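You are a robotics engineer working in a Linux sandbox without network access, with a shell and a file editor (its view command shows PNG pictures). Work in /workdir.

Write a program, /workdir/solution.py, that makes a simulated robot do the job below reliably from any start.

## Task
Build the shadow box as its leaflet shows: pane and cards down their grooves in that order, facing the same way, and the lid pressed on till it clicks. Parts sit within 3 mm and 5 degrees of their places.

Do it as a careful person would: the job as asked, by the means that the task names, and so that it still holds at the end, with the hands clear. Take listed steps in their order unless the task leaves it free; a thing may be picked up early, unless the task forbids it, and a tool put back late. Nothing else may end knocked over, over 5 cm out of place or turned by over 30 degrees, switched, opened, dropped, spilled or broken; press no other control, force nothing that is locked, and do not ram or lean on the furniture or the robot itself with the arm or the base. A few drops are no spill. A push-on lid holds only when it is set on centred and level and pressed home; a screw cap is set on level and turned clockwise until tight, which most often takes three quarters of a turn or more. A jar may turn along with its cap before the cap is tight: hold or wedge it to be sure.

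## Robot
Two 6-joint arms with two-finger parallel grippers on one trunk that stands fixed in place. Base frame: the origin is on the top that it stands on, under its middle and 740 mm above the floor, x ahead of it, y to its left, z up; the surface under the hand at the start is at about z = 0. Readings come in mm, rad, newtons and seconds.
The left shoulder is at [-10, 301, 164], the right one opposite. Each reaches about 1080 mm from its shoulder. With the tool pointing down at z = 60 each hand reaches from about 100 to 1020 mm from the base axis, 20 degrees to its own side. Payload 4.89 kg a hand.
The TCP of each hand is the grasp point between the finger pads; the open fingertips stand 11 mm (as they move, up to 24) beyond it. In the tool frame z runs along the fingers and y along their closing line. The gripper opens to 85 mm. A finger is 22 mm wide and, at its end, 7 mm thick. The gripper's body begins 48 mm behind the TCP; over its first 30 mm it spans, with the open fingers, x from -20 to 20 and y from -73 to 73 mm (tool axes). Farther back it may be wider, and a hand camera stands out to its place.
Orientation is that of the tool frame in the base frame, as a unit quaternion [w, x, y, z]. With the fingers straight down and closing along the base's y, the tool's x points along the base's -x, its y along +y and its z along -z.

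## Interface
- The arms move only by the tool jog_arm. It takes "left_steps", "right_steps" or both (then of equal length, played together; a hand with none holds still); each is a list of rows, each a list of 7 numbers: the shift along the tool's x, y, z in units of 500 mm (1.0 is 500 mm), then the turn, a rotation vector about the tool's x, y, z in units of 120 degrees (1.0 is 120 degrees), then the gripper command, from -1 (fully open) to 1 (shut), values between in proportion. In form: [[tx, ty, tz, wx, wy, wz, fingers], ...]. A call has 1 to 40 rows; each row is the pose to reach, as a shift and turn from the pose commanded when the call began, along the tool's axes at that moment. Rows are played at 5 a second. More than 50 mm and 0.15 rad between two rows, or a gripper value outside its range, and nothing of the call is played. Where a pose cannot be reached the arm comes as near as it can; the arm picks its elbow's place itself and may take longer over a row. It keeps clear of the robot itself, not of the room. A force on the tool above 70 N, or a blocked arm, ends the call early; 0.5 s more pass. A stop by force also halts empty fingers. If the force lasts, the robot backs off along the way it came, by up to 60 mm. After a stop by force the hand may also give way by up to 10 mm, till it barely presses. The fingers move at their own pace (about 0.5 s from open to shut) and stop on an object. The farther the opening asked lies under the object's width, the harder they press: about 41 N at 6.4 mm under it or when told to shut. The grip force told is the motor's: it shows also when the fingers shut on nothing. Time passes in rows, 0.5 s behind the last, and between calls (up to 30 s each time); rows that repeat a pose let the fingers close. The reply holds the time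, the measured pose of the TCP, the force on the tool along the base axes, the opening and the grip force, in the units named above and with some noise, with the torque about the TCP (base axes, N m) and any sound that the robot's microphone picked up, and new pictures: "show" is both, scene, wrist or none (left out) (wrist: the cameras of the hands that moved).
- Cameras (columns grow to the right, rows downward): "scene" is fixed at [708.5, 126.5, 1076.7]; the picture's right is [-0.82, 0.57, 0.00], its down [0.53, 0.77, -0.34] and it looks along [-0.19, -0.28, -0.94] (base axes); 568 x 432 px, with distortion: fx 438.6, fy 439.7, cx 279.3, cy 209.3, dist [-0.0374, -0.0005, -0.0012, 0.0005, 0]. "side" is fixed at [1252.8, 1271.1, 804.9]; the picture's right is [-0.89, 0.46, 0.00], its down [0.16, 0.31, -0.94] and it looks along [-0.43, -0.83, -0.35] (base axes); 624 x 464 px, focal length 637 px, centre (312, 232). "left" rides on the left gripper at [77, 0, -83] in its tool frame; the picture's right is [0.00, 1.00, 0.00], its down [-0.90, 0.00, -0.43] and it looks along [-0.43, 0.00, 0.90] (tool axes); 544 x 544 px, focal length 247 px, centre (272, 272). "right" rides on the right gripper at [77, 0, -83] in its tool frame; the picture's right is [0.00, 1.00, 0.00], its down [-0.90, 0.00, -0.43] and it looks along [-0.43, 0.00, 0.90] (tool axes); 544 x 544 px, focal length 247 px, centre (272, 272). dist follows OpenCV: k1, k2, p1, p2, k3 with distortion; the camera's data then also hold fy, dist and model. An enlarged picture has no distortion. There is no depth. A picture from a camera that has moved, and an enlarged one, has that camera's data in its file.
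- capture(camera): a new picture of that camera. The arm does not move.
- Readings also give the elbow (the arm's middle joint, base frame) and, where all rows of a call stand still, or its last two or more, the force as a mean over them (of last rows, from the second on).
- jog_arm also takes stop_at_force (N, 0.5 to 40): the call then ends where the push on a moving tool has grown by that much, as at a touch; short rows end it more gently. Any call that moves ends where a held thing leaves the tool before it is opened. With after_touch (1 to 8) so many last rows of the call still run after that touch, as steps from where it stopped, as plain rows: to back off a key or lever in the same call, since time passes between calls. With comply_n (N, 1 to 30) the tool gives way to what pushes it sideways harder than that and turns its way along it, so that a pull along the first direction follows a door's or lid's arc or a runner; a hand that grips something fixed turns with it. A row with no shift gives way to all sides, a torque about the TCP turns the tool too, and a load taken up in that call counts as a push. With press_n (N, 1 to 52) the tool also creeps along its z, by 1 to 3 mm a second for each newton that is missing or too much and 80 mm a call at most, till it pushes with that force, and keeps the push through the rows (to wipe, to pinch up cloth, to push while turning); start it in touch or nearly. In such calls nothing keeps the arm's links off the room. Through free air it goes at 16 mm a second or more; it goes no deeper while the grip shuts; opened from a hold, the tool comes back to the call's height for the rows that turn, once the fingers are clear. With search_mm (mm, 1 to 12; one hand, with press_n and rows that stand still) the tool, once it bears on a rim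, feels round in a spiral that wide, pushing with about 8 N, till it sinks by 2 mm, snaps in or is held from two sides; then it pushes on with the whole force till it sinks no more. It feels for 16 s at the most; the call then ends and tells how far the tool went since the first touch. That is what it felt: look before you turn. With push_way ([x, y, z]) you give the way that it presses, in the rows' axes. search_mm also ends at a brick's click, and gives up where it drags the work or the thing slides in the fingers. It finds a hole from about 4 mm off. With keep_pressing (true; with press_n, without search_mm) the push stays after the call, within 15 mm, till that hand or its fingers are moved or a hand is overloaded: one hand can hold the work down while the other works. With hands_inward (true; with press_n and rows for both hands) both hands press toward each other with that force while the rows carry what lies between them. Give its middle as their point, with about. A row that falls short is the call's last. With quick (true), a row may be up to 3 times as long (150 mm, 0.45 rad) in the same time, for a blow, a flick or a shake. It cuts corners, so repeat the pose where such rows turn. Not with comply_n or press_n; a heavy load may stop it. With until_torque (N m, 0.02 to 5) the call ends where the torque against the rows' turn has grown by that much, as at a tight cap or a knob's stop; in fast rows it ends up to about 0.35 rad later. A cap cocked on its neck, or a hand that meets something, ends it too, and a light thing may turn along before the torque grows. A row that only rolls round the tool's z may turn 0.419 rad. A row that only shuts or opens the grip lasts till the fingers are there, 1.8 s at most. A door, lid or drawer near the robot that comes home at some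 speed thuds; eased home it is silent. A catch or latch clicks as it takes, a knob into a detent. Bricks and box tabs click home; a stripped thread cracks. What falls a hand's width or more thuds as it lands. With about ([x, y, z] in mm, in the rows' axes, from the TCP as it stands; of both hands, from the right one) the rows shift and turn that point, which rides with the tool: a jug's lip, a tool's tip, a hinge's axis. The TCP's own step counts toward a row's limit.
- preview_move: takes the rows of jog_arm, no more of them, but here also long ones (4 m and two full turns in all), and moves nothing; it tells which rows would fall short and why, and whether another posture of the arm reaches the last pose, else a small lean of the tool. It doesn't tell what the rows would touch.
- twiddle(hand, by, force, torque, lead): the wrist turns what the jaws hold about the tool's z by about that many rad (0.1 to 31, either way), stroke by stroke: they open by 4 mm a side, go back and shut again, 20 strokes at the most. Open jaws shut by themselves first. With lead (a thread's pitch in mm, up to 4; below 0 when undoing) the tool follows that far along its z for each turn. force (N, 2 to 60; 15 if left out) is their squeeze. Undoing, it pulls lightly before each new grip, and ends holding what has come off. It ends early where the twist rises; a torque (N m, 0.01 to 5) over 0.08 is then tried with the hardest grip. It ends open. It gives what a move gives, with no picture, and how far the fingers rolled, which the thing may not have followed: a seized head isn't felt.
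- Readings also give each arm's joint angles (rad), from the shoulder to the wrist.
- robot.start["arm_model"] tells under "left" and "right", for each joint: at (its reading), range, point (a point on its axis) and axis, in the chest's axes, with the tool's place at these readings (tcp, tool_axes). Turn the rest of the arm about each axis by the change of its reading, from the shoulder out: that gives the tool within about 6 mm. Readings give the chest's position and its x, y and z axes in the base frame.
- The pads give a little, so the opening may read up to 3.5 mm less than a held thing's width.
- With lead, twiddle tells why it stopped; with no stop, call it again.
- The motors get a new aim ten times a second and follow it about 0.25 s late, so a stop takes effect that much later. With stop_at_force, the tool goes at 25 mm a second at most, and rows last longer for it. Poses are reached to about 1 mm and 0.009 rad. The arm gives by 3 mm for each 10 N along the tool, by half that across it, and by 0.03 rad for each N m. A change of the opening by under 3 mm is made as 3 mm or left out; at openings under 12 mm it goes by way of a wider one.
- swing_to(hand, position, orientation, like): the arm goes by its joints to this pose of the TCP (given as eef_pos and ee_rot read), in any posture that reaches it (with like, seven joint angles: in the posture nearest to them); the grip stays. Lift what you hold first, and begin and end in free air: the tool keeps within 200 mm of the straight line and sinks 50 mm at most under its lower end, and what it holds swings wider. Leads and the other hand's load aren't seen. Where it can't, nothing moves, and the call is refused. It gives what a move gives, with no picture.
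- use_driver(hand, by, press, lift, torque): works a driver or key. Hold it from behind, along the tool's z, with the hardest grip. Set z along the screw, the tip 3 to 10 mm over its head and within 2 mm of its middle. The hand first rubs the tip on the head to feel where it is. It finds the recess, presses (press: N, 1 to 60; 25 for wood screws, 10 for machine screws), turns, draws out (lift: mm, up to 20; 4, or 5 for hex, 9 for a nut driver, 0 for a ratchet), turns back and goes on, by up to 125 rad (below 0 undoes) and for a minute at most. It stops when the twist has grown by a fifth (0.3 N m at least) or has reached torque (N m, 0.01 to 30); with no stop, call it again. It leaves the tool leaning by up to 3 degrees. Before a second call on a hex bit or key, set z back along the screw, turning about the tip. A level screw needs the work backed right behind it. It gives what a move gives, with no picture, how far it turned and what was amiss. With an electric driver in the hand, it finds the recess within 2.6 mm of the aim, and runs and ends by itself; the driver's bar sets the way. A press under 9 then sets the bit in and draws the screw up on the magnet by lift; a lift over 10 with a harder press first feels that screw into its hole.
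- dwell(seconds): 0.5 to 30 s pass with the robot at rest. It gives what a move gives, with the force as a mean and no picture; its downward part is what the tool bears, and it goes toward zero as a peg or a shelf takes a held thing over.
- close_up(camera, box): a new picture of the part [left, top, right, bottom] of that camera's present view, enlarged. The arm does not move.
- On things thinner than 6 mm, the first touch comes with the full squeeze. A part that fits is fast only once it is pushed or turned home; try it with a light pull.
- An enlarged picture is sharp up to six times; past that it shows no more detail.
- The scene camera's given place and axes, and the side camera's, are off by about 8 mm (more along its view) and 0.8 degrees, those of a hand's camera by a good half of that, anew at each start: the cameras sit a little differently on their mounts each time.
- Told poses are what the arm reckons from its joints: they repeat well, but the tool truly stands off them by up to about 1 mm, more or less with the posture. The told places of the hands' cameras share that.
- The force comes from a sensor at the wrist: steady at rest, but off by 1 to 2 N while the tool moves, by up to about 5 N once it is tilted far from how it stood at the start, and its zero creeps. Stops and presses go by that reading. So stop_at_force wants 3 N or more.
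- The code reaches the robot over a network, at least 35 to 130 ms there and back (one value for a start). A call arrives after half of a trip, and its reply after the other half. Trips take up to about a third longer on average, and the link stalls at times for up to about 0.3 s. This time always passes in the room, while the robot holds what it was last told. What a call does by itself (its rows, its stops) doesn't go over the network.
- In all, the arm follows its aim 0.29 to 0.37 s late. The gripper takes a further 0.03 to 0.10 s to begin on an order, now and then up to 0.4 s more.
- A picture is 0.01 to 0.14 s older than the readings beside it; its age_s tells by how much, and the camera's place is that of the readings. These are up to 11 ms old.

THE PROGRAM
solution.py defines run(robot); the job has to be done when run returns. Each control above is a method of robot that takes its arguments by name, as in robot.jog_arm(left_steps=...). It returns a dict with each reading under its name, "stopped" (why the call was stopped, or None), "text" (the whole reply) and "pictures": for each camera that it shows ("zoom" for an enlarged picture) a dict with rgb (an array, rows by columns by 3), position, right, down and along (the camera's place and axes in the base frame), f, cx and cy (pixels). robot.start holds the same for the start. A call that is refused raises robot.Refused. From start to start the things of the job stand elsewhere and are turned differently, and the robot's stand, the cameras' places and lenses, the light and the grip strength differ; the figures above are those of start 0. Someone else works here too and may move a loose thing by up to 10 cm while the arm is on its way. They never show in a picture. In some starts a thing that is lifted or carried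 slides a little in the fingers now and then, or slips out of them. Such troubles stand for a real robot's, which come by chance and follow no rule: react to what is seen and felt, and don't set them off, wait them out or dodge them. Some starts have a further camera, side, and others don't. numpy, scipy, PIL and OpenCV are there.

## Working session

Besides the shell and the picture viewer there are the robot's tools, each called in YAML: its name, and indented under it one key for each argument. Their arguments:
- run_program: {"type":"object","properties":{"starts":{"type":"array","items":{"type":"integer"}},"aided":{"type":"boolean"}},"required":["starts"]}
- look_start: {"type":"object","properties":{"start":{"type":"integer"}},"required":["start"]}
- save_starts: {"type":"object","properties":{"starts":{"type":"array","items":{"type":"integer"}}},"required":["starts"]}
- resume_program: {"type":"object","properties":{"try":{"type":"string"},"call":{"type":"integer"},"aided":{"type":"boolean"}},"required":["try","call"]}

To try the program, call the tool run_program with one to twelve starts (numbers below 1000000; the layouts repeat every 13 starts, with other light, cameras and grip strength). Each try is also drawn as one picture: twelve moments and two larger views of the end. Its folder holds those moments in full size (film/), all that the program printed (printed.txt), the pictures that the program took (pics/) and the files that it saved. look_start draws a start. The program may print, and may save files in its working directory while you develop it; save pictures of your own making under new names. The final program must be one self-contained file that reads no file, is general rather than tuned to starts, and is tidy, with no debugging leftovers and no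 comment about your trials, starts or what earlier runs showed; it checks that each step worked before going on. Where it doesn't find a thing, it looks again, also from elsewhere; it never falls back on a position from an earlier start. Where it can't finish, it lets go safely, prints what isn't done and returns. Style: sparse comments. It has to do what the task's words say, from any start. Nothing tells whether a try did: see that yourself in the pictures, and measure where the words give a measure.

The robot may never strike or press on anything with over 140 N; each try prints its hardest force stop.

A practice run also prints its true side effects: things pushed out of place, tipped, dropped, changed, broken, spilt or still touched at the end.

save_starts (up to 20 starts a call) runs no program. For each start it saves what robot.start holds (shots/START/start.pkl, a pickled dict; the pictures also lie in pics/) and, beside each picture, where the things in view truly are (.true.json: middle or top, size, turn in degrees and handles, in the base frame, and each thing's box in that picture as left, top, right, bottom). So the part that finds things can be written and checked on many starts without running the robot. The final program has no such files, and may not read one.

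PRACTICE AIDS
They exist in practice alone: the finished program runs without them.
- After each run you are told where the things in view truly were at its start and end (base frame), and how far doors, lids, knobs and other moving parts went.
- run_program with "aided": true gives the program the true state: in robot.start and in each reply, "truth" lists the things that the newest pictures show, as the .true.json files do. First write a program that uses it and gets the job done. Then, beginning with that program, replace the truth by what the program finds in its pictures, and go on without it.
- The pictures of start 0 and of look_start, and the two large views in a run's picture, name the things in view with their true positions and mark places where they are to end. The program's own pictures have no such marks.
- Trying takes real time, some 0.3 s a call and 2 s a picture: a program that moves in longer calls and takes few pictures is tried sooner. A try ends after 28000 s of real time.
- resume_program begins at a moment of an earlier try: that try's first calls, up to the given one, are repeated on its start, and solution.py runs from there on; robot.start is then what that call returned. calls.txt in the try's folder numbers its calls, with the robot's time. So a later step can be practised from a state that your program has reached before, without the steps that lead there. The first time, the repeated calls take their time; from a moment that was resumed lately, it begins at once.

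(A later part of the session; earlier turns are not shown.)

View /workdir/runs/018_start201/film.png

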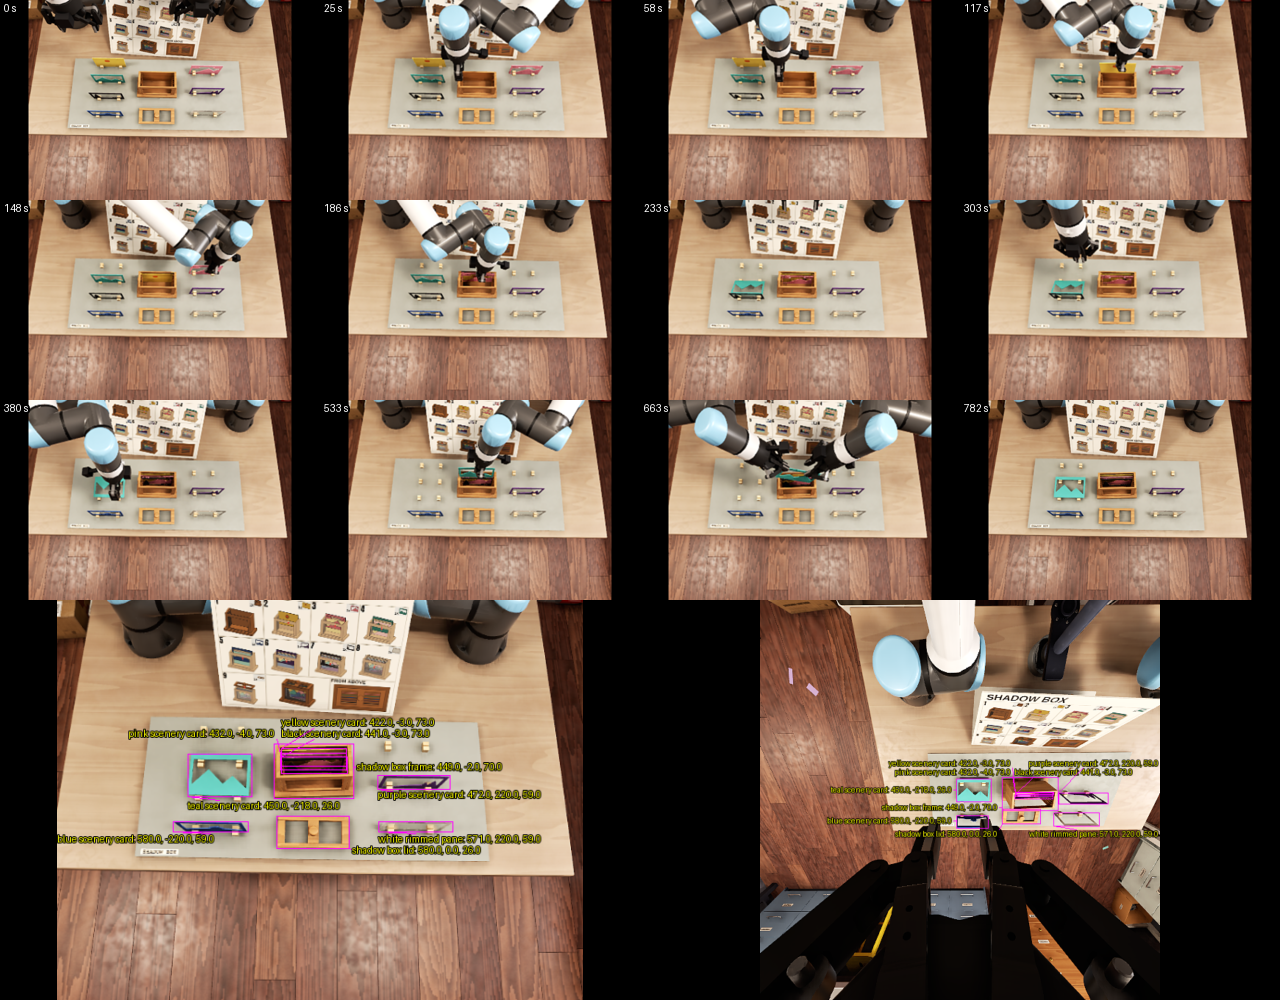

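```bash
cd /workdir && wc -l src/* && cat src/a_base.py src/c_hand.py
```

```text
  113 src/a_base.py
  116 src/b_find.py
  343 src/b_fit.py
  180 src/c_hand.py
   53 src/c_plan.py
  463 src/d_job.py
 1268 total
"""Builds the shadow box: six cards and the pane down their grooves, then the lid.

Lengths are in mm in the base frame. A thing's own axes are x through its face
(towards the viewer), y along it and z up.
"""
from itertools import product

import cv2
import numpy as np
from scipy.ndimage import gaussian_filter1d, map_coordinates
from scipy.optimize import least_squares, minimize
from scipy.spatial import cKDTree
from scipy.spatial.distance import cdist
from scipy.spatial.transform import Rotation

# The leaflet's steps, from the back wall to the window.
ORDER = ("yellow", "pink", "teal", "blue", "purple", "black", "pane")
# Hue, its tolerance and the least saturation.
HUES = dict(wood=(42, 23, 0.22), yellow=(50, 17, 0.32), pink=(345, 21, 0.08), teal=(165, 28, 0.2),
            blue=(222, 22, 0.25), purple=(282, 30, 0.2))
# The outline of each picture on its card: y from the middle, and height over the lower edge.
SCENERY = dict(
    yellow=[(-8.5 + 12 * np.cos(a), 70 + 12 * np.sin(a)) for a in np.linspace(0, 2 * np.pi, 7)],
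    pink=[(-44, 9), (14, 66), (44, 39), (59, 59)],
    teal=[(-63, 26), (-26, 62), (9, 29), (30, 48), (63, 18)],
    blue=[(-63, 16), (-36, 28), (-6, 33), (-6, 42), (8, 54), (20, 42), (20, 32), (63, 16)],
    purple=[(-45, 8), (-20, 20), (10, 26), (28, 26), (34, 48), (41, 30), (50, 60), (60, 25)],
    black=[(-60, 38), (-48, 76), (-34, 16), (18, 16)],
    pane=[(-61, 10), (61, 10), (61, 86), (-61, 86)])
GROOVE_PITCH = 9.0
RIM = np.array([[-36, -80, 0], [-36, 80, 0], [36, 80, 0], [36, -80, 0]], float)
RIM_Z = 130.0
BOARD_Z = 9.0
SUNK = 7.0
CARD_W, CARD_H, CARD_T = 140.0, 100.0, 2.0
LID_H, LID_T, KNOB_H, KNOB_D = 12.0, 6.0, 20.0, 22.0
SHEET_W, SHEET_H = 420, 297
# The leaflet's drawings: left, top, right, bottom and shade.
SHEET_BLOCKS = [(8, 5, 192, 24, 0.6), (18, 53, 84, 110, 0.1), (28, 234, 78, 284, 0.6),
                (140, 215, 218, 286, 0.1), (266, 220, 400, 288, 0.1)]
SHEET_BLOCKS += [(22 + 101 * (k % 4), 54 + 88 * (k // 4), 86 + 101 * (k % 4), 112 + 88 * (k // 4), 0.45)
                 for k in range(1, 8)]

DIRECTIONS = 12
LOOSE = (5,) * 6
TIP = 24.0
UP = np.array([0.0, 0.0, 1.0])
POINTING_DOWN = np.diag([-1.0, 1.0, -1.0])


class Trouble(Exception):
    """A step failed, and may be tried again."""


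class DeadEnd(Exception):
    """The job can't go on."""


def turn(axis, degrees):
    return Rotation.from_euler(axis, degrees, degrees=True).as_matrix()


def wrap(degrees, period=360.0):
    return (degrees + period / 2) % period - period / 2


def attitude(yaw, lean=0.0):
    """Tool pointing down; at yaw 0 the camera is on the -x side, and lean raises that side."""
    return turn("z", yaw) @ POINTING_DOWN @ turn("y", lean)


class Pose:
    def __init__(self, p, R):
        self.p, self.R = np.array(p, float), R

    @classmethod
    def flat(cls, x, y, z, yaw):
        return cls([x, y, z], turn("z", yaw))

    @property
    def yaw(self):
        return np.degrees(np.arctan2(self.R[1, 0], self.R[0, 0]))

    @property
    def tilt(self):
        return np.degrees(np.arccos(min(abs(self.R[2, 2]), 1)))

    def __call__(self, points):
        return np.asarray(points, float) @ self.R.T + self.p

    def __matmul__(self, other):
        return Pose(self(other.p), self.R @ other.R)

    def inverse(self):
        return Pose(-self.R.T @ self.p, self.R.T)

    def shifted(self, shift):
        return Pose(self.p + shift, self.R)

    def raised(self, height):
        return self.shifted(height * UP)

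    def advanced(self, length):
        """Shifted along its own z."""
        return self.shifted(length * self.R[:, 2])

    def gap(self, other):
        """Shift and rotation vector that lead to other, in this pose's axes."""
        return self.R.T @ (other.p - self.p), Rotation.from_matrix(self.R.T @ other.R).as_rotvec()

    def toward(self, other, share):
        shift, spin = self.gap(other)
        return self @ Pose(share * shift, Rotation.from_rotvec(share * spin).as_matrix())


# ---------------------------------------------------------------- arms

def heading(pose):
    return np.degrees(np.arctan2(-pose.R[0, 1], pose.R[1, 1]))


def between(a, b, share):
    """A tool pose on the way from a to b; the wrist turns by way of yaw 0, clear of its stops."""
    yaw_a, yaw_b = heading(a), heading(b)
    tilt = Pose(a.p, turn("z", -yaw_a) @ a.R).toward(Pose(b.p, turn("z", -yaw_b) @ b.R), share)
    return Pose(tilt.p, turn("z", yaw_a + share * (yaw_b - yaw_a)) @ tilt.R)


def tipped(point, R):
    """The tool pose with its shut fingertips at a point."""
    return Pose(point, R).advanced(-TIP)


def gripper(aperture):
    """Balls that fill the gripper and its camera: x, y, z in the tool's axes, and radius."""
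    half = aperture / 2
    finger = [(x, half + 4, z, 4) for x in (-7, 0, 7) for z in range(-9, 22, 6)]
    finger += [(x, *ball) for x in (-5, 5)
               for ball in ((half + 10, -16, 10), (half + 17, -29, 16), (half / 2 + 36, -48, 16), (50, -69, 17))]
    body = [(0, 0, -85, 42), (45, 0, -105, 25), (77, 0, -95, 30)]
    return np.r_[finger, np.multiply(finger, (1, -1, 1, 1)), body]


def placed(balls, *poses):
    return np.concatenate([np.c_[pose(balls[:, :3]), balls[:, 3]] for pose in poses])


def clearance(balls, things):
    """The least gap between the balls and the board or the points of things."""
    return (np.minimum(things.query(balls[:, :3])[0], balls[:, 2] - BOARD_Z) - balls[:, 3]).min()


def apart(balls, others):
    return (cdist(balls[:, :3], others[:, :3]) - balls[:, 3:] - others[:, 3]).min()


class Hand:
    def __init__(self, robot, side):
        self.robot, self.side = robot, side
        self.outward = 1.0 if side == "left" else -1.0
        self.reply = robot.start
        self.aperture = float(np.clip(self.read("opening"), 0, 85))
        model = robot.start["arm_model"][side]
        self.shoulder = np.add(model["point"][0], robot.start["chest position"])
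        picture = robot.start["pictures"][side]
        told = np.array([picture[k] for k in ("right", "down", "along")], float)
        self.mount = np.r_[told @ (picture["position"] - self.pose.p), 0, 0, 0]
        self.told_in_tool = told @ self.pose.R
        self.aim = self.source = self.pose
        self.heard = ""

    def read(self, name):
        return np.array(self.reply[f"{self.side}_{name}"], float)

    @property
    def pose(self):
        w, x, y, z = self.read("ee_rot")
        return Pose(self.read("eef_pos"), Rotation.from_quat([x, y, z, w]).as_matrix())

    @property
    def holding(self):
        return self.aperture == 0 and self.read("opening") > 0.8

    def eye_at(self, eye, R):
        """The tool pose that puts the camera at eye."""
        return Pose(eye - R @ self.told_in_tool.T @ self.mount[:3], R)

    def play(self, poses, **options):
        fingers = 1 - 2 * self.aperture / 85
        rows = [[float(v) for v in (*shift / 500, *spin / np.radians(120), fingers)]
                for shift, spin in map(self.aim.gap, poses)]
        self.reply = self.robot.jog_arm(**{self.side + "_steps": rows}, show="none", **options)
        self.heard += str(self.reply.get("heard") or "")
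        # The joints come to rest somewhere near their aim, so the readings correct it only in part.
        stopped, miss = self.reply["stopped"], np.linalg.norm(self.pose.p - poses[-1].p)
        self.aim = self.pose if stopped or miss > 15 else poses[-1].toward(self.pose, 0.3 * (miss < 2))
        return stopped

    def move(self, goal, step=30.0, **options):
        """A straight move that eases in and out. Returns why it stopped, if it did."""
        shift, spin = self.aim.gap(between(self.aim, goal, 0.25))
        rows = 6.4 * max(np.linalg.norm(shift) / step, np.linalg.norm(spin) / 0.13)
        if rows > 37:
            return self.move(between(self.aim, goal, 0.5), step, **options) or self.move(goal, step, **options)
        shares = (1 - np.cos(np.linspace(0, np.pi, int(rows) + 2)[1:])) / 2
        return self.play([between(self.aim, goal, s) for s in shares] + [goal], **options)

    def creep(self, goal, step, force):
        """Steady small steps that end at a touch. Returns why they stopped, if they did."""
        rows = int(np.clip(np.ceil(np.linalg.norm(goal.p - self.aim.p) / step), 1, 39))
        return self.play([self.aim.toward(goal, k / rows) for k in range(1, rows + 1)] + [goal], stop_at_force=force)

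    def go(self, *goals, step=30.0, **options):
        for goal in goals:
            stopped = self.move(goal, step, **options)
            shift, spin = self.pose.gap(goal)
            if stopped or np.linalg.norm(shift) > 8 or np.linalg.norm(spin) > 0.06:
                raise Trouble(f"the {self.side} arm did not get through: {stopped or 'it fell short'}")

    def rise(self, height):
        if self.aim.p[2] < height:
            self.go(self.aim.raised(height - self.aim.p[2]))

    def settle(self, goal, point=(0, 0, TIP), within=0.45):
        """Stays at the goal till a point that rides with the tool is there, seen from above."""
        for _ in range(6):
            if np.linalg.norm((self.pose(point) - goal(point))[:2]) < within:
                break
            self.play([goal, goal])

    def fingers(self, aperture, rows=4):
        self.aperture = aperture
        self.play([self.aim] * rows)

    def shut(self):
        self.fingers(0)
        self.source = self.aim
        if not self.holding:
            raise Trouble("the fingers shut on nothing")

    def view(self, picture):
        view, inner = View(picture, self.pose.p, self.mount), float(self.read("opening")) / 2
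        tip = TIP - 13 * (inner / 42.5) ** 2
        for side in (np.array([1, 1, 1]), np.array([1, -1, 1])):
            view.cover(self.pose(side * box([-12, inner - 1, -20], [12, inner + 11, tip])))
            view.cover(self.pose(side * box([-18, inner + 2, -60], [18, inner + 26, tip - 36])))
            view.cover(self.pose(side * box([-20, 0, -70], [20, 72, -48])))
        return view

    def look(self, points=None, margin=12):
        """A picture, enlarged round the points if there are any."""
        if points is None:
            return self.view(self.robot.capture(camera=self.side)["pictures"][self.side])
        whole = self.robot.start["pictures"][self.side]
        axes = self.told_in_tool @ self.pose.R.T
        guess = View({**whole, **dict(zip(("right", "down", "along"), axes))}, self.pose.p, self.mount)
        uv = np.clip(guess.project(points).reshape(-1, 2), 0, guess.size)
        side = int(np.clip(np.ptp(uv, axis=0).max() + 2 * margin, guess.size.min() / 6, guess.size.min()))
        corner = np.clip((uv.min(0) + uv.max(0) - side) / 2, 0, guess.size - side).astype(int)
        part = [int(v) for v in (*corner, *(corner + side))]
        return self.view(self.robot.close_up(camera=self.side, box=part)["pictures"]["zoom"])

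    def links(self, pose):
        """The arm at a tool pose as balls, and how much is to spare in its reach and its joints."""
        mirror = np.array([1, -self.outward, 1])
        base, (x, y, z) = self.shoulder * mirror, pose.R.T * mirror
        wrist = pose.p * mirror - 242 * z
        d = wrist - base
        pan = np.arctan2(d[1], d[0]) - np.arcsin(134 / max(np.hypot(d[0], d[1]), 135))
        ahead, inward = turn("z", np.degrees(pan)).T[:2]
        link = np.cross(inward, -z)
        knuckle = wrist - 100 * link / np.linalg.norm(link)
        out, up = (knuckle - base) @ ahead, knuckle[2] - base[2]
        span = np.hypot(out, up)
        rise = np.arctan2(up, out) + np.arccos(min((425 ** 2 + span ** 2 - 392 ** 2) / (2 * 425 * span), 1))
        elbow = base + 425 * (np.cos(rise) * ahead + np.sin(rise) * UP)
        capsules = [(base + 38 * inward, base + 178 * inward, 62),
                    (base + 138 * inward, elbow + 138 * inward, 50),
                    (elbow + 20 * inward, elbow + 150 * inward, 60),
                    (elbow, knuckle - 127 * inward, 42),
                    (knuckle - 127 * inward, knuckle, 42),
                    (knuckle, wrist, 42),
                    (wrist - 20 * z, wrist + 125 * z, 45)]
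        level = np.degrees(pan) + self.outward * heading(pose)
        roll = level + wrap(np.degrees(np.arctan2(-self.outward * link @ y, -link @ x)) - level)
        spare = min(800 - span, span - 200, 3.5 * (172 - abs(roll)), 300 * (np.linalg.norm(link) - 0.25))
        return np.concatenate([np.linspace([*a * mirror, r], [*b * mirror, r], 12) for a, b, r in capsules]), spare

    def room(self, path, things):
        """The least that is to spare along a path of tool poses, in reach or towards things."""
        poses = [path[0]] + [between(a, b, s) for a, b in zip(path, path[1:]) for s in (0.25, 0.5, 0.75, 1)]
        balls, spares = zip(*map(self.links, poses))
        return min(*spares, clearance(np.concatenate(balls), things))
```

```bash
cd /workdir && cat src/c_plan.py
```

```text
# ---------------------------------------------------------------- holds

def top_holds(depth):
    """Holds on a card's top edge, each with a cost. A hold is the thing's pose in the tool's axes."""
    return [(tipped(aside * attitude(yaw)[:, 0] - depth * UP, attitude(yaw, lean)).inverse(), cost)
            for lean, aside, cost in ((-10, 0, 0), (-20, 0, 3), (-20, 25, 8)) for yaw in (90, -90)]


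CARD_HOLDS = top_holds(27)
LID_HOLDS = [(tipped((1 + 0.19 * lean) * UP, attitude(yaw, lean)).inverse(), lean)
             for yaw, lean in ((90, 0), (-90, 0), (0, 20), (45, 20), (-45, 20), (90, 20), (-90, 20))]
SCOOP_APERTURE = 26

CARD_BOX = [-CARD_T / 2, -CARD_W / 2, -CARD_H], [CARD_T / 2, CARD_W / 2, 0]
CARD_BODY = solid(*CARD_BOX, 3)
HOLDER_BODY = np.concatenate([solid([-11, y - 8, -CARD_H], [11, y + 8, 16 - CARD_H], 3) for y in (-40, 40)])
LID_BODY = np.r_[solid([-36, -80, -LID_H], [36, 80, 0], 4), solid([-8, -8, 0], [8, 8, KNOB_H], 4)]
FRAME_BODY = np.concatenate([solid([-48, -92, -121], [48, 92, -109], 4)] + [
    sign * solid(corner, [36, 80, 0], 4)
    for sign in np.array([[1, 1, 1], [-1, -1, 1]]) for corner in ([31, -80, -110], [-36, 71, -110])])
SHEET_BODY = solid([0, -SHEET_W / 2, 0], [0, SHEET_W / 2, SHEET_H + 3], 10)


def scoops(card):
    """Ways to take a card by a short side: a cost, the hold, and the last poses of the tool's approach.

    Where the tool can't lie in the card's plane, one finger goes under the edge and the card swings into line.
    """
    for side, yaw, slant, miss in product((-1, 1), (-90, 90), range(45, 136, 15), range(-45, 46, 9)):
        R = turn("x", -side * slant) @ attitude(yaw)
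        askew = R @ turn("x", miss)
        tilt = np.degrees(np.arccos(np.clip(-card.R[2] @ askew[:, 2], -1, 1)))
        for down, depth in product((0, 7, 16, 32, 50, 68, 84, 93, 100) if tilt < 58 else (), (24, 17, 13, 10)):
            edge = np.array([0, side * CARD_W / 2, -down])
            tip = edge + depth * R[:, 2]
            if 6 < -tip[2] < CARD_H - 6:
                grasp = card @ tipped(edge + askew @ [0, np.clip(0.3 * miss, -9, 9), depth], askew)
                near = grasp.shifted(-7 * card.R @ R[:, 2])
                cost = 100 / depth + abs(miss) / 12 + max(tilt - 40, 0) / 8 + abs(slant - 70) / 40
                yield cost, tipped(tip, R).inverse(), [near.advanced(-50), near.advanced(-20), near, grasp]


def meeting(giver, held, hold, middle):
    """The card's pose at which the two tools lean apart evenly, each to its own side."""
    given, taken = held.R[2], hold.R[2]
    y, z = (v / np.linalg.norm(v) for v in (giver.outward * (taken - given), -taken - given))
    return Pose(middle, np.array([np.cross(y, z), y, z])).advanced(CARD_H / 2)


def lookouts(card, hold):
    return [card @ hold.inverse().shifted([x, 0, 110]) for x in (-75, 75)]
```

```bash
cd /workdir && cat src/d_job.py
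```

```text
# ---------------------------------------------------------------- the job

# Camera places: for the whole board x, y to the hand's side, z and lean; round a point x, y, z, yaw and lean.
SURVEYS = [(210, 0, 480, -20), (380, 120, 480, -5), (300, -100, 420, -15)]
VIEWPOINTS = [(40, -110, 370, 90, 0), (40, 110, 370, -90, 0), (-130, 0, 400, 0, -10), (110, 0, 370, 0, 15),
              (0, 0, 400, 0, 0), (-170, 60, 400, 0, -20), (-170, -60, 400, 0, -20)]
SAFE_Z = 330.0
ATTEMPTS = 6


class Job:
    def __init__(self, robot):
        self.robot = robot
        self.hands = [Hand(robot, side) for side in ("left", "right")]
        self.hand = self.leaflet = self.frame = self.lid = None
        self.views, self.stands, self.groove = [], {}, 0

    def other(self, hand):
        return self.hands[hand is self.hands[0]]

    def park(self, hand):
        hand.go(Pose([240, 270 * hand.outward, 640], attitude(0)), step=48)

    def use(self, hand):
        """Gives the room over the board to one hand."""
        if hand is not self.hand:
            self.park(self.other(hand))
            self.hand = hand

    def travel(self, goal, hand=None):
        """To a pose above everything on the board, clear of the leaflet."""
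        hand = hand or self.hand
        high = max(hand.aim.p[2], goal.p[2], SAFE_Z)
        hub = Pose([420, 0.5 * (hand.aim.p[1] + goal.p[1]), high], attitude(0))
        ways = [goal], [hub, goal]
        hand.go(*max(ways, key=lambda way: min(hand.room([hand.aim, *way], self.leaflet), 10)), step=45)

    # ------------------------------------------------------------ looking

    def find_leaflet(self):
        views = [hand.view(self.robot.start["pictures"][hand.side]) for hand in self.hands]
        for _ in range(3):
            sheet, sure = find_sheet(views)
            if sure > 0.45:
                self.leaflet = cKDTree(sheet(SHEET_BODY))
                return
            for hand in self.hands:
                hand.go(hand.aim.raised(40) @ Pose([0, 0, 0], turn("y", 15)))
            views = [hand.look() for hand in self.hands]
        raise Trouble("the leaflet was not found")

    def survey(self, x, aside, z, lean):
        middle = self.frame.p[1] if self.frame else 0
        own = self.hand.outward
        y = own * max(own * middle + aside, -40)
        self.travel(self.hand.eye_at(np.array([x, y, z]), attitude(0, lean)))
        self.views = [self.hand.look(box([330, middle + dy - 110, BOARD_Z], [620, middle + dy + 110, RIM_Z]))
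                      for dy in (-220, 0, 220)]

    def locate(self, shape, z, yaws):
        """Roughly where a thing stands on the board, or None."""
        for place in [None] * bool(self.views) + SURVEYS:
            if place:
                self.survey(*place)
            pose, sure = shape.find(self.views, Pose.flat(480, 0, z, 0), (200, 440, yaws), 4)
            if sure > 0.25:
                return Pose.flat(*pose.p[:2], z, pose.yaw)
        return None

    def find_frame(self):
        self.views = []
        frame = self.locate(FRAME, RIM_Z, 45)
        if frame is None:
            raise Trouble("the frame was not found")
        self.frame = frame

    def calibrate(self):
        """Measures on the frame's rim how the hands' cameras truly sit, till both see it in the same place."""
        hands, seen = sorted(self.hands, key=lambda hand: hand.outward * self.frame.p[1]), {}
        for attempt in range(8):
            hand, views = hands[attempt % 2], []
            self.use(hand)
            for yaw, lean, height, aside in ((90, 0, 165, 25), (90, 25, 220, 0), (-90, 0, 220, 15), (-90, 25, 170, 0)):
                eye = self.frame.raised(height + 12 * (attempt // 2)).p + aside * attitude(yaw)[:, 0]
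                self.travel(hand.eye_at(eye, attitude(yaw, lean)))
                views.append(hand.look(self.frame(RIM), 36))
            mount, frame, sure = fit_mount(views, self.frame, hand.mount)
            if sure < 0.72:
                self.find_frame()
                continue
            hand.mount, self.frame, seen[hand] = mount, frame, frame.p[:2]
            if len(seen) == 2 and np.linalg.norm(np.subtract(*seen.values())) < 2.5:
                return
        raise Trouble("the frame could not be measured")

    def prepare(self):
        self.find_leaflet()
        self.use(self.hands[0])
        self.find_frame()
        self.calibrate()
        self.views = []
        self.stands = {colour: self.locate(CARDS[colour], BOARD_Z + CARD_H, 8) for colour in ORDER}
        self.lid = self.locate(LID, BOARD_Z + LID_H, 90)

    def see_frame(self, spot, load=None):
        """Measures the frame with the tool at a spot in its axes; load, in the tool's axes, blocks the view."""
        hand = self.hand
        for _ in range(4):
            self.travel(self.frame @ spot)
            for points, spans, step in ((self.frame(RIM), (12, 12, 5), 1.5), (None, (130, 130, 45), 4)):
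                view = hand.look(points, 28)
                if load is not None:
                    view.cover(hand.pose(load))
                frame, sure = FRAME.find([view], self.frame, spans, step)
                if sure > (0.5 if step < 2 else 0.35):
                    moved = np.linalg.norm(frame(RIM) - self.frame(RIM), axis=1).max()
                    self.frame = frame
                    if moved < 6 and step < 2:
                        return view
                    break
            else:
                self.find_frame()
        raise Trouble("the frame could not be measured")

    def circle(self, point, size):
        """Pictures of the place round a point, from three sides."""
        hand, views = self.hand, []
        hand.aperture = 85
        corners = box([*point[:2] - size, 0], [*point[:2] + size, max(CARD_H, point[2] + 70)])
        for x, y, z, yaw, lean in VIEWPOINTS:
            pose = hand.eye_at(np.array([point[0] + x, point[1] + y, z]), attitude(yaw, lean))
            if len(views) < 3 and hand.room([pose], self.leaflet) > 10:
                self.travel(pose)
                views.append(hand.look(corners, 0))
        return views

    def search(self, shape, places):
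        """Looks round each place, then all over the board, for a thing in any pose. Returns it and its pictures."""
        middle = shape.spots.mean(0)
        for x, y in [place[:2] for place in places] + list(product((400, 560), (0, -280, 280))):
            place = np.array([x, y, BOARD_Z])
            self.use(self.hands[int(y < 0)])
            views = self.circle(place, 160)
            pose, sure = shape.hunt(views, *landings(shape, place, 200, self.frame)) if views else (None, 0)
            views = self.circle(pose(middle), 90) if sure > 0.2 else []
            if views:
                pose, sure = surest([shape.settle(views, pose, LOOSE), shape.hunt(views, *guesses(pose, middle, 6, 6))])
                if sure > 0.35:
                    return pose, views
        raise DeadEnd("a dropped piece was not found")

    def clutter(self, *more):
        """The points of all that stands on the board."""
        parts = [*more, self.leaflet.data, self.frame(FRAME_BODY)]
        parts += [stand(HOLDER_BODY) for stand in self.stands.values() if stand]
        parts += [self.seat(groove).raised(-SUNK)(CARD_BODY) for groove in range(self.groove)]
        parts += [self.stands[colour](CARD_BODY) for colour in ORDER[self.groove + 1:] if self.stands[colour]]
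        return cKDTree(np.concatenate(parts + ([self.lid(LID_BODY)] if self.lid else [])))

    # ------------------------------------------------------------ taking

    def choose(self, holds, path):
        """Takes the hand and the hold that leave most room along the path of a thing."""
        def worth(option):
            hand, (held, cost) = option
            room = hand.room([pose @ held.inverse() for pose in path], self.leaflet)
            swing = abs(heading(hand.aim) - heading(path[0] @ held.inverse()))
            return min(room, 30) + room / 200 + 2 * (hand is self.hand) - swing / 180 - cost

        hand, (held, _) = max(product(self.hands, holds), key=worth)
        self.use(hand)
        return hand, held

    def grip(self, hand, thing, held):
        """Comes in along the thing's z and shuts on it. Returns the hold as it turned out."""
        grasp = thing @ held.inverse()
        hand.go(thing.advanced(38) @ held.inverse())
        hand.go(grasp, stop_at_force=5)
        hand.settle(grasp)
        hand.shut()
        return hand.pose.inverse() @ thing

    def seat(self, groove):
        """Where a card's top edge is when it is flush with the rim over its groove."""
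        return self.frame @ Pose.flat((groove - 3) * GROOVE_PITCH, 0, 0, 0)

    def way_in(self):
        seat = self.seat(self.groove)
        return [seat.raised(145), seat.raised(30)]

    def pick_card(self):
        """Takes the card out of its holder. Returns the hold."""
        colour = ORDER[self.groove]
        card = self.stands[colour]
        over = card.shifted([-55, 0, 150])
        hand, held = self.choose(CARD_HOLDS, [self.way_in()[0], over, card, card.raised(150), *self.way_in()])
        hand.aperture = 30
        self.travel(over @ held.inverse())
        card, sure = CARDS[colour].find([hand.look(card(box([-8, -80, -CARD_H], [8, 80, 0])))], card, (18, 18, 5), 1.5)
        if sure < 0.45:
            raise Trouble("it does not stand in its holder")
        self.stands[colour] = Pose.flat(*card([0, 0, -85])[:2], BOARD_Z + CARD_H, card.yaw)
        held = self.grip(hand, self.stands[colour], held)
        hand.go(hand.aim.raised(152))
        return held

    def fetch_card(self, places):
        """Finds the card however it lies and gets it by its top edge. Returns the hold."""
        colour = ORDER[self.groove]
        card, views = self.search(CARDS[colour], places)
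        card = right_way_round(views, colour, card)
        things = self.clutter(card(CARD_BODY))
        for aperture, hand, (held, _) in product((30, 12), (self.hand, self.other(self.hand)),
                                                 CARD_HOLDS + top_holds(16)):
            path = [card.advanced(height) @ held.inverse() for height in (38, 25, 12, 0)]
            way = [path[0].raised(200), path[0], path[-1], path[-1].raised(200)]
            if (card.R[2, 2] > 0 and path[0].tilt < 58 and clearance(placed(gripper(aperture), *path), things) > 1
                    and hand.room(way, things) > 5
                    and hand.room([pose @ held.inverse() for pose in self.way_in()], self.leaflet) > 5):
                self.use(hand)
                hand.aperture = aperture
                self.travel(Pose([*path[0].p[:2], SAFE_Z], path[0].R))
                held = self.grip(hand, card, held)
                hand.rise(SAFE_Z)
                return held
        return self.hand_over(self.scoop(card, things))

    def scoop(self, card, things):
        """Takes a card by a short side. Returns the hold, which is only rough."""
        balls, options = gripper(SCOOP_APERTURE), []
        for cost, held, path in scoops(card):
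            gap = clearance(placed(balls, *path), things)
            if gap > 0.3:
                options.append((cost - 1.5 * min(gap, 2.5), held, path))
        for (_, held, path), hand in product(sorted(options, key=lambda option: option[0]), self.hands):
            high = Pose([*path[0].p[:2], SAFE_Z], path[0].R)
            if hand.room([high, path[0], path[-1]], things) > 5 and self.plan_meeting(hand, held):
                self.use(hand)
                hand.aperture = SCOOP_APERTURE
                self.travel(high)
                hand.go(path[0])
                hand.go(path[-2], stop_at_force=5)
                hand.settle(path[-2])
                hand.creep(path[-1], 1.5, 4)
                hand.shut()
                hand.go(hand.aim.raised(100), step=8)
                hand.rise(SAFE_Z)
                return held
        raise DeadEnd("the fingers can't get at a dropped piece where it lies")

    def plan_meeting(self, giver, held):
        """Where the card can pass to the other hand, and that hand's hold; None if nowhere."""
        taker, options = self.other(giver), []
        for (hold, cost), middle in product(CARD_HOLDS, ([480, 0, 270], [540, 0, 300], [560, 0, 380])):
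            card = meeting(giver, held, hold, middle)
            giving, taking = card @ held.inverse(), [*lookouts(card, hold), card @ hold.inverse()]
            own = np.r_[placed(gripper(30), giving), giver.links(giving)[0]]
            gap = min(apart(own, np.r_[placed(gripper(30), pose), taker.links(pose)[0]]) for pose in taking)
            room = min(gap, giver.room([giving], self.leaflet),
                       taker.room(taking + [pose @ hold.inverse() for pose in self.way_in()], self.leaflet))
            if room > 8:
                options.append((cost + middle[2] / 5 - min(room, 30), card, hold))
        return min(options, key=lambda option: option[0])[1:] if options else None

    def hand_over(self, held):
        """The other hand measures the card and takes it by its top edge. Returns that hold."""
        giver, taker, colour = self.hand, self.other(self.hand), ORDER[self.groove]
        taker.aperture = 30
        for _ in range(3):
            plan = self.plan_meeting(giver, held)
            if plan is None:
                break
            expected, hold = plan
            self.travel(expected @ held.inverse())
            views = []
            for pose in lookouts(expected, hold):
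                self.travel(pose, taker)
                views.append(taker.look(expected(box([0, -90, -CARD_H - 20], [0, 90, 20]))))
                views[-1].cover(giver.pose(box([-12, -10, -15], [12, 10, TIP])))
                views[-1].cover(giver.pose(box([-20, -45, -70], [20, 45, -12])))
            card, sure = CARDS[colour].hunt(views, *guesses(expected, held.inverse()([0, 0, TIP]), 3, (12, 3, 3)))
            if sure < 0.35:
                break
            held = giver.pose.inverse() @ card
            if np.linalg.norm(card(box(*CARD_BOX)) - expected(box(*CARD_BOX)), axis=1).max() < 20:
                hold = self.grip(taker, card, hold)
                taker.source = (self.stands[colour] or self.seat(self.groove)) @ hold.inverse()
                giver.fingers(30)
                giver.go(giver.aim.advanced(-90))
                self.use(taker)
                return hold
            self.park(taker)
        raise Trouble("it could not be passed to the other hand")

    def pick_lid(self, places):
        """Takes the lid by its knob. Returns the hold."""
        lid, self.lid = self.lid or self.search(LID, places)[0], None
        if abs(wrap(lid.yaw - self.frame.yaw)) > 90:
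            lid = lid @ Pose.flat(0, 0, 0, 180)
        things, path = self.clutter(), [lid.advanced(height) for height in (60, 40, 20, 0)]
        holds = [(held, cost) for held, cost in LID_HOLDS
                 if clearance(placed(gripper(42), *(pose @ held.inverse() for pose in path)), things) > 3]
        if lid.tilt > 50 or not holds:
            raise DeadEnd("the lid lies with its knob out of reach")
        hand, held = self.choose(holds, [self.frame.raised(130), lid.raised(150), lid, lid.raised(160),
                                         self.frame.raised(50), self.frame])
        hand.aperture = 42
        self.travel(lid.raised(150) @ held.inverse())
        for height in (150, 60) if lid.tilt < 3 and lid.p[2] < BOARD_Z + LID_H + 4 else ():
            hand.go(lid.raised(height) @ held.inverse())
            lid, sure = LID.find([hand.look(lid(RIM), 25)], lid, (24, 24, 8), 3)
            if sure < 0.4:
                raise Trouble("it does not lie where it was seen")
            lid = Pose.flat(*lid.p[:2], BOARD_Z + LID_H, lid.yaw)
        held = self.grip(hand, lid, held)
        if abs(hand.read("opening") - KNOB_D) > 4:
            raise Trouble("the fingers missed its knob")
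        hand.rise(210)
        return held

    # ------------------------------------------------------------ putting

    def put_card(self, held):
        hand = self.hand
        for aside in (0, 2, -2, 4, -4):
            over = self.frame.inverse() @ self.seat(self.groove).raised(CARD_H) @ held.inverse().shifted([0, aside, 0])
            self.see_frame(over.raised(45), held(box([-2.5, -73, -CARD_H - 10], [2.5, 73, 0])))
            over = self.frame @ over
            if not hand.move(over.raised(14), stop_at_force=4):
                hand.settle(over.raised(14), held([0, 0, -CARD_H]))
                if not hand.creep(over.raised(-14), 1.2, 4):
                    break
            if not hand.holding:
                raise Trouble("it slipped out of the fingers")
            hand.go(over.raised(45))
        else:
            raise Trouble("it does not go into its groove")
        lowest = hand.aim(box([-11, 0, TIP], [11, 0, TIP]))[:, 2].min()
        hand.move(hand.aim.raised(self.frame.p[2] + 2 - lowest), stop_at_force=10)
        hand.fingers(14)
        hand.go(hand.aim.raised(40))

    def seated(self, least):
        """Whether the card shows in its groove and a fingertip finds nothing standing out over it."""
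        hand, held = self.choose(CARD_HOLDS, self.way_in())
        hand.aperture, known = 30, self.frame
        try:
            view = self.see_frame(held.inverse().raised(145))
        except Trouble:
            self.frame = known
            return False
        seat = self.seat(self.groove)
        if shows_in_groove(view, ORDER[self.groove], seat) < least:
            return False
        hand.aperture = 0
        tips = held.inverse()([0, 0, TIP])
        touch = seat @ held.inverse().raised(6 - tips[2])
        hand.go(touch.raised(100))
        blocked = hand.move(touch, stop_at_force=4)
        hand.rise(260)
        return not blocked

    def put_lid(self, held):
        hand = self.hand
        over = held.inverse().raised(LID_T)
        self.see_frame(over.shifted([130, 0, 110]), held(box([-37, -81, -LID_H], [37, 81, 0])))
        over = self.frame @ over
        hand.go(over.raised(45))
        hand.go(over.raised(14), stop_at_force=6)
        hand.settle(over.raised(14))
        hand.heard = ""
        hand.creep(over.raised(-4), 1.5, 6)
        for force in (25, 38, 50):
            if not hand.holding:
                raise Trouble("it slipped out of the fingers")
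            hand.play([hand.aim] * 10, press_n=force, push_way=(-hand.aim.R[2]).tolist())
            if "snap" in hand.heard:
                break
        else:
            raise Trouble("it did not click")
        hand.aim = hand.pose
        hand.fingers(50)
        hand.move(hand.aim.raised(40))
        hand.aim = hand.pose
        hand.go(hand.aim.raised(80))

    def lid_is_on(self):
        seat = self.frame.raised(LID_T)
        lid, sure = LID.find([self.hand.look(self.frame(RIM), 20)], seat, (12, 12, 4), 1.5)
        return sure > 0.3 and abs(lid.p[2] - seat.p[2]) < 3

    def clear(self):
        """Lays back what is still held and parks both hands."""
        for hand in self.hands:
            hand.fingers(hand.aperture, 2)
        for hand in sorted(self.hands, key=lambda hand: hand.holding):
            hand.aim = hand.pose
            if hand.holding:
                hand.rise(SAFE_Z)
                self.travel(Pose([*hand.source.p[:2], SAFE_Z], hand.source.R), hand)
                hand.move(hand.source, stop_at_force=5)
            hand.fingers(hand.aperture or min(hand.read("opening") + 14, 85))
            hand.move(hand.aim.advanced(-40))
            hand.rise(SAFE_Z)
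            self.park(hand)

    def whereabouts(self, home):
        """The places to search for a part that was lost on the way from its home."""
        last = self.hand.pose.p
        return [(last + home.p) / 2, home.p, self.frame.p] if home else [last, self.frame.p]

    def fit_card(self, groove):
        self.groove, stand = groove, self.stands[ORDER[groove]]
        places, over_frame = [] if stand else self.whereabouts(None), False
        for _ in range(ATTEMPTS):
            try:
                if over_frame and self.seated(0.35):
                    return
                self.put_card(self.fetch_card(places) if places else self.pick_card())
                if self.seated(0.2):
                    return
                raise Trouble("it is not down in its groove")
            except Trouble as trouble:
                print(f"{ORDER[groove]}: {trouble}")
                places = self.whereabouts(stand)
                over_frame = np.linalg.norm((self.hand.pose.p - self.frame.p)[:2]) < 100
                self.clear()
        raise DeadEnd(f"the {ORDER[groove]} piece could not be fitted")

    def fit_lid(self):
        self.groove, home = len(ORDER), self.lid
        places = self.whereabouts(home)
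        for _ in range(ATTEMPTS):
            try:
                self.put_lid(self.pick_lid(places))
            except Trouble as trouble:
                print(f"lid: {trouble}")
                places = self.whereabouts(home)
                self.clear()
            else:
                if self.lid_is_on():
                    return
                raise DeadEnd("the lid clicked but does not show level on the frame")
        raise DeadEnd("the lid could not be fitted")


def run(robot):
    job, left = Job(robot), [*ORDER, "lid"]
    try:
        job.prepare()
        for groove, colour in enumerate(ORDER):
            job.fit_card(groove)
            left.remove(colour)
        job.fit_lid()
        left.remove("lid")
    except (Trouble, DeadEnd, robot.Refused) as trouble:
        print(f"Not done: {', '.join(left)}. Stopped because {trouble}.")
    try:
        job.clear()
    except (Trouble, robot.Refused) as trouble:
        print(f"The hands could not be parked: {trouble}.")
```

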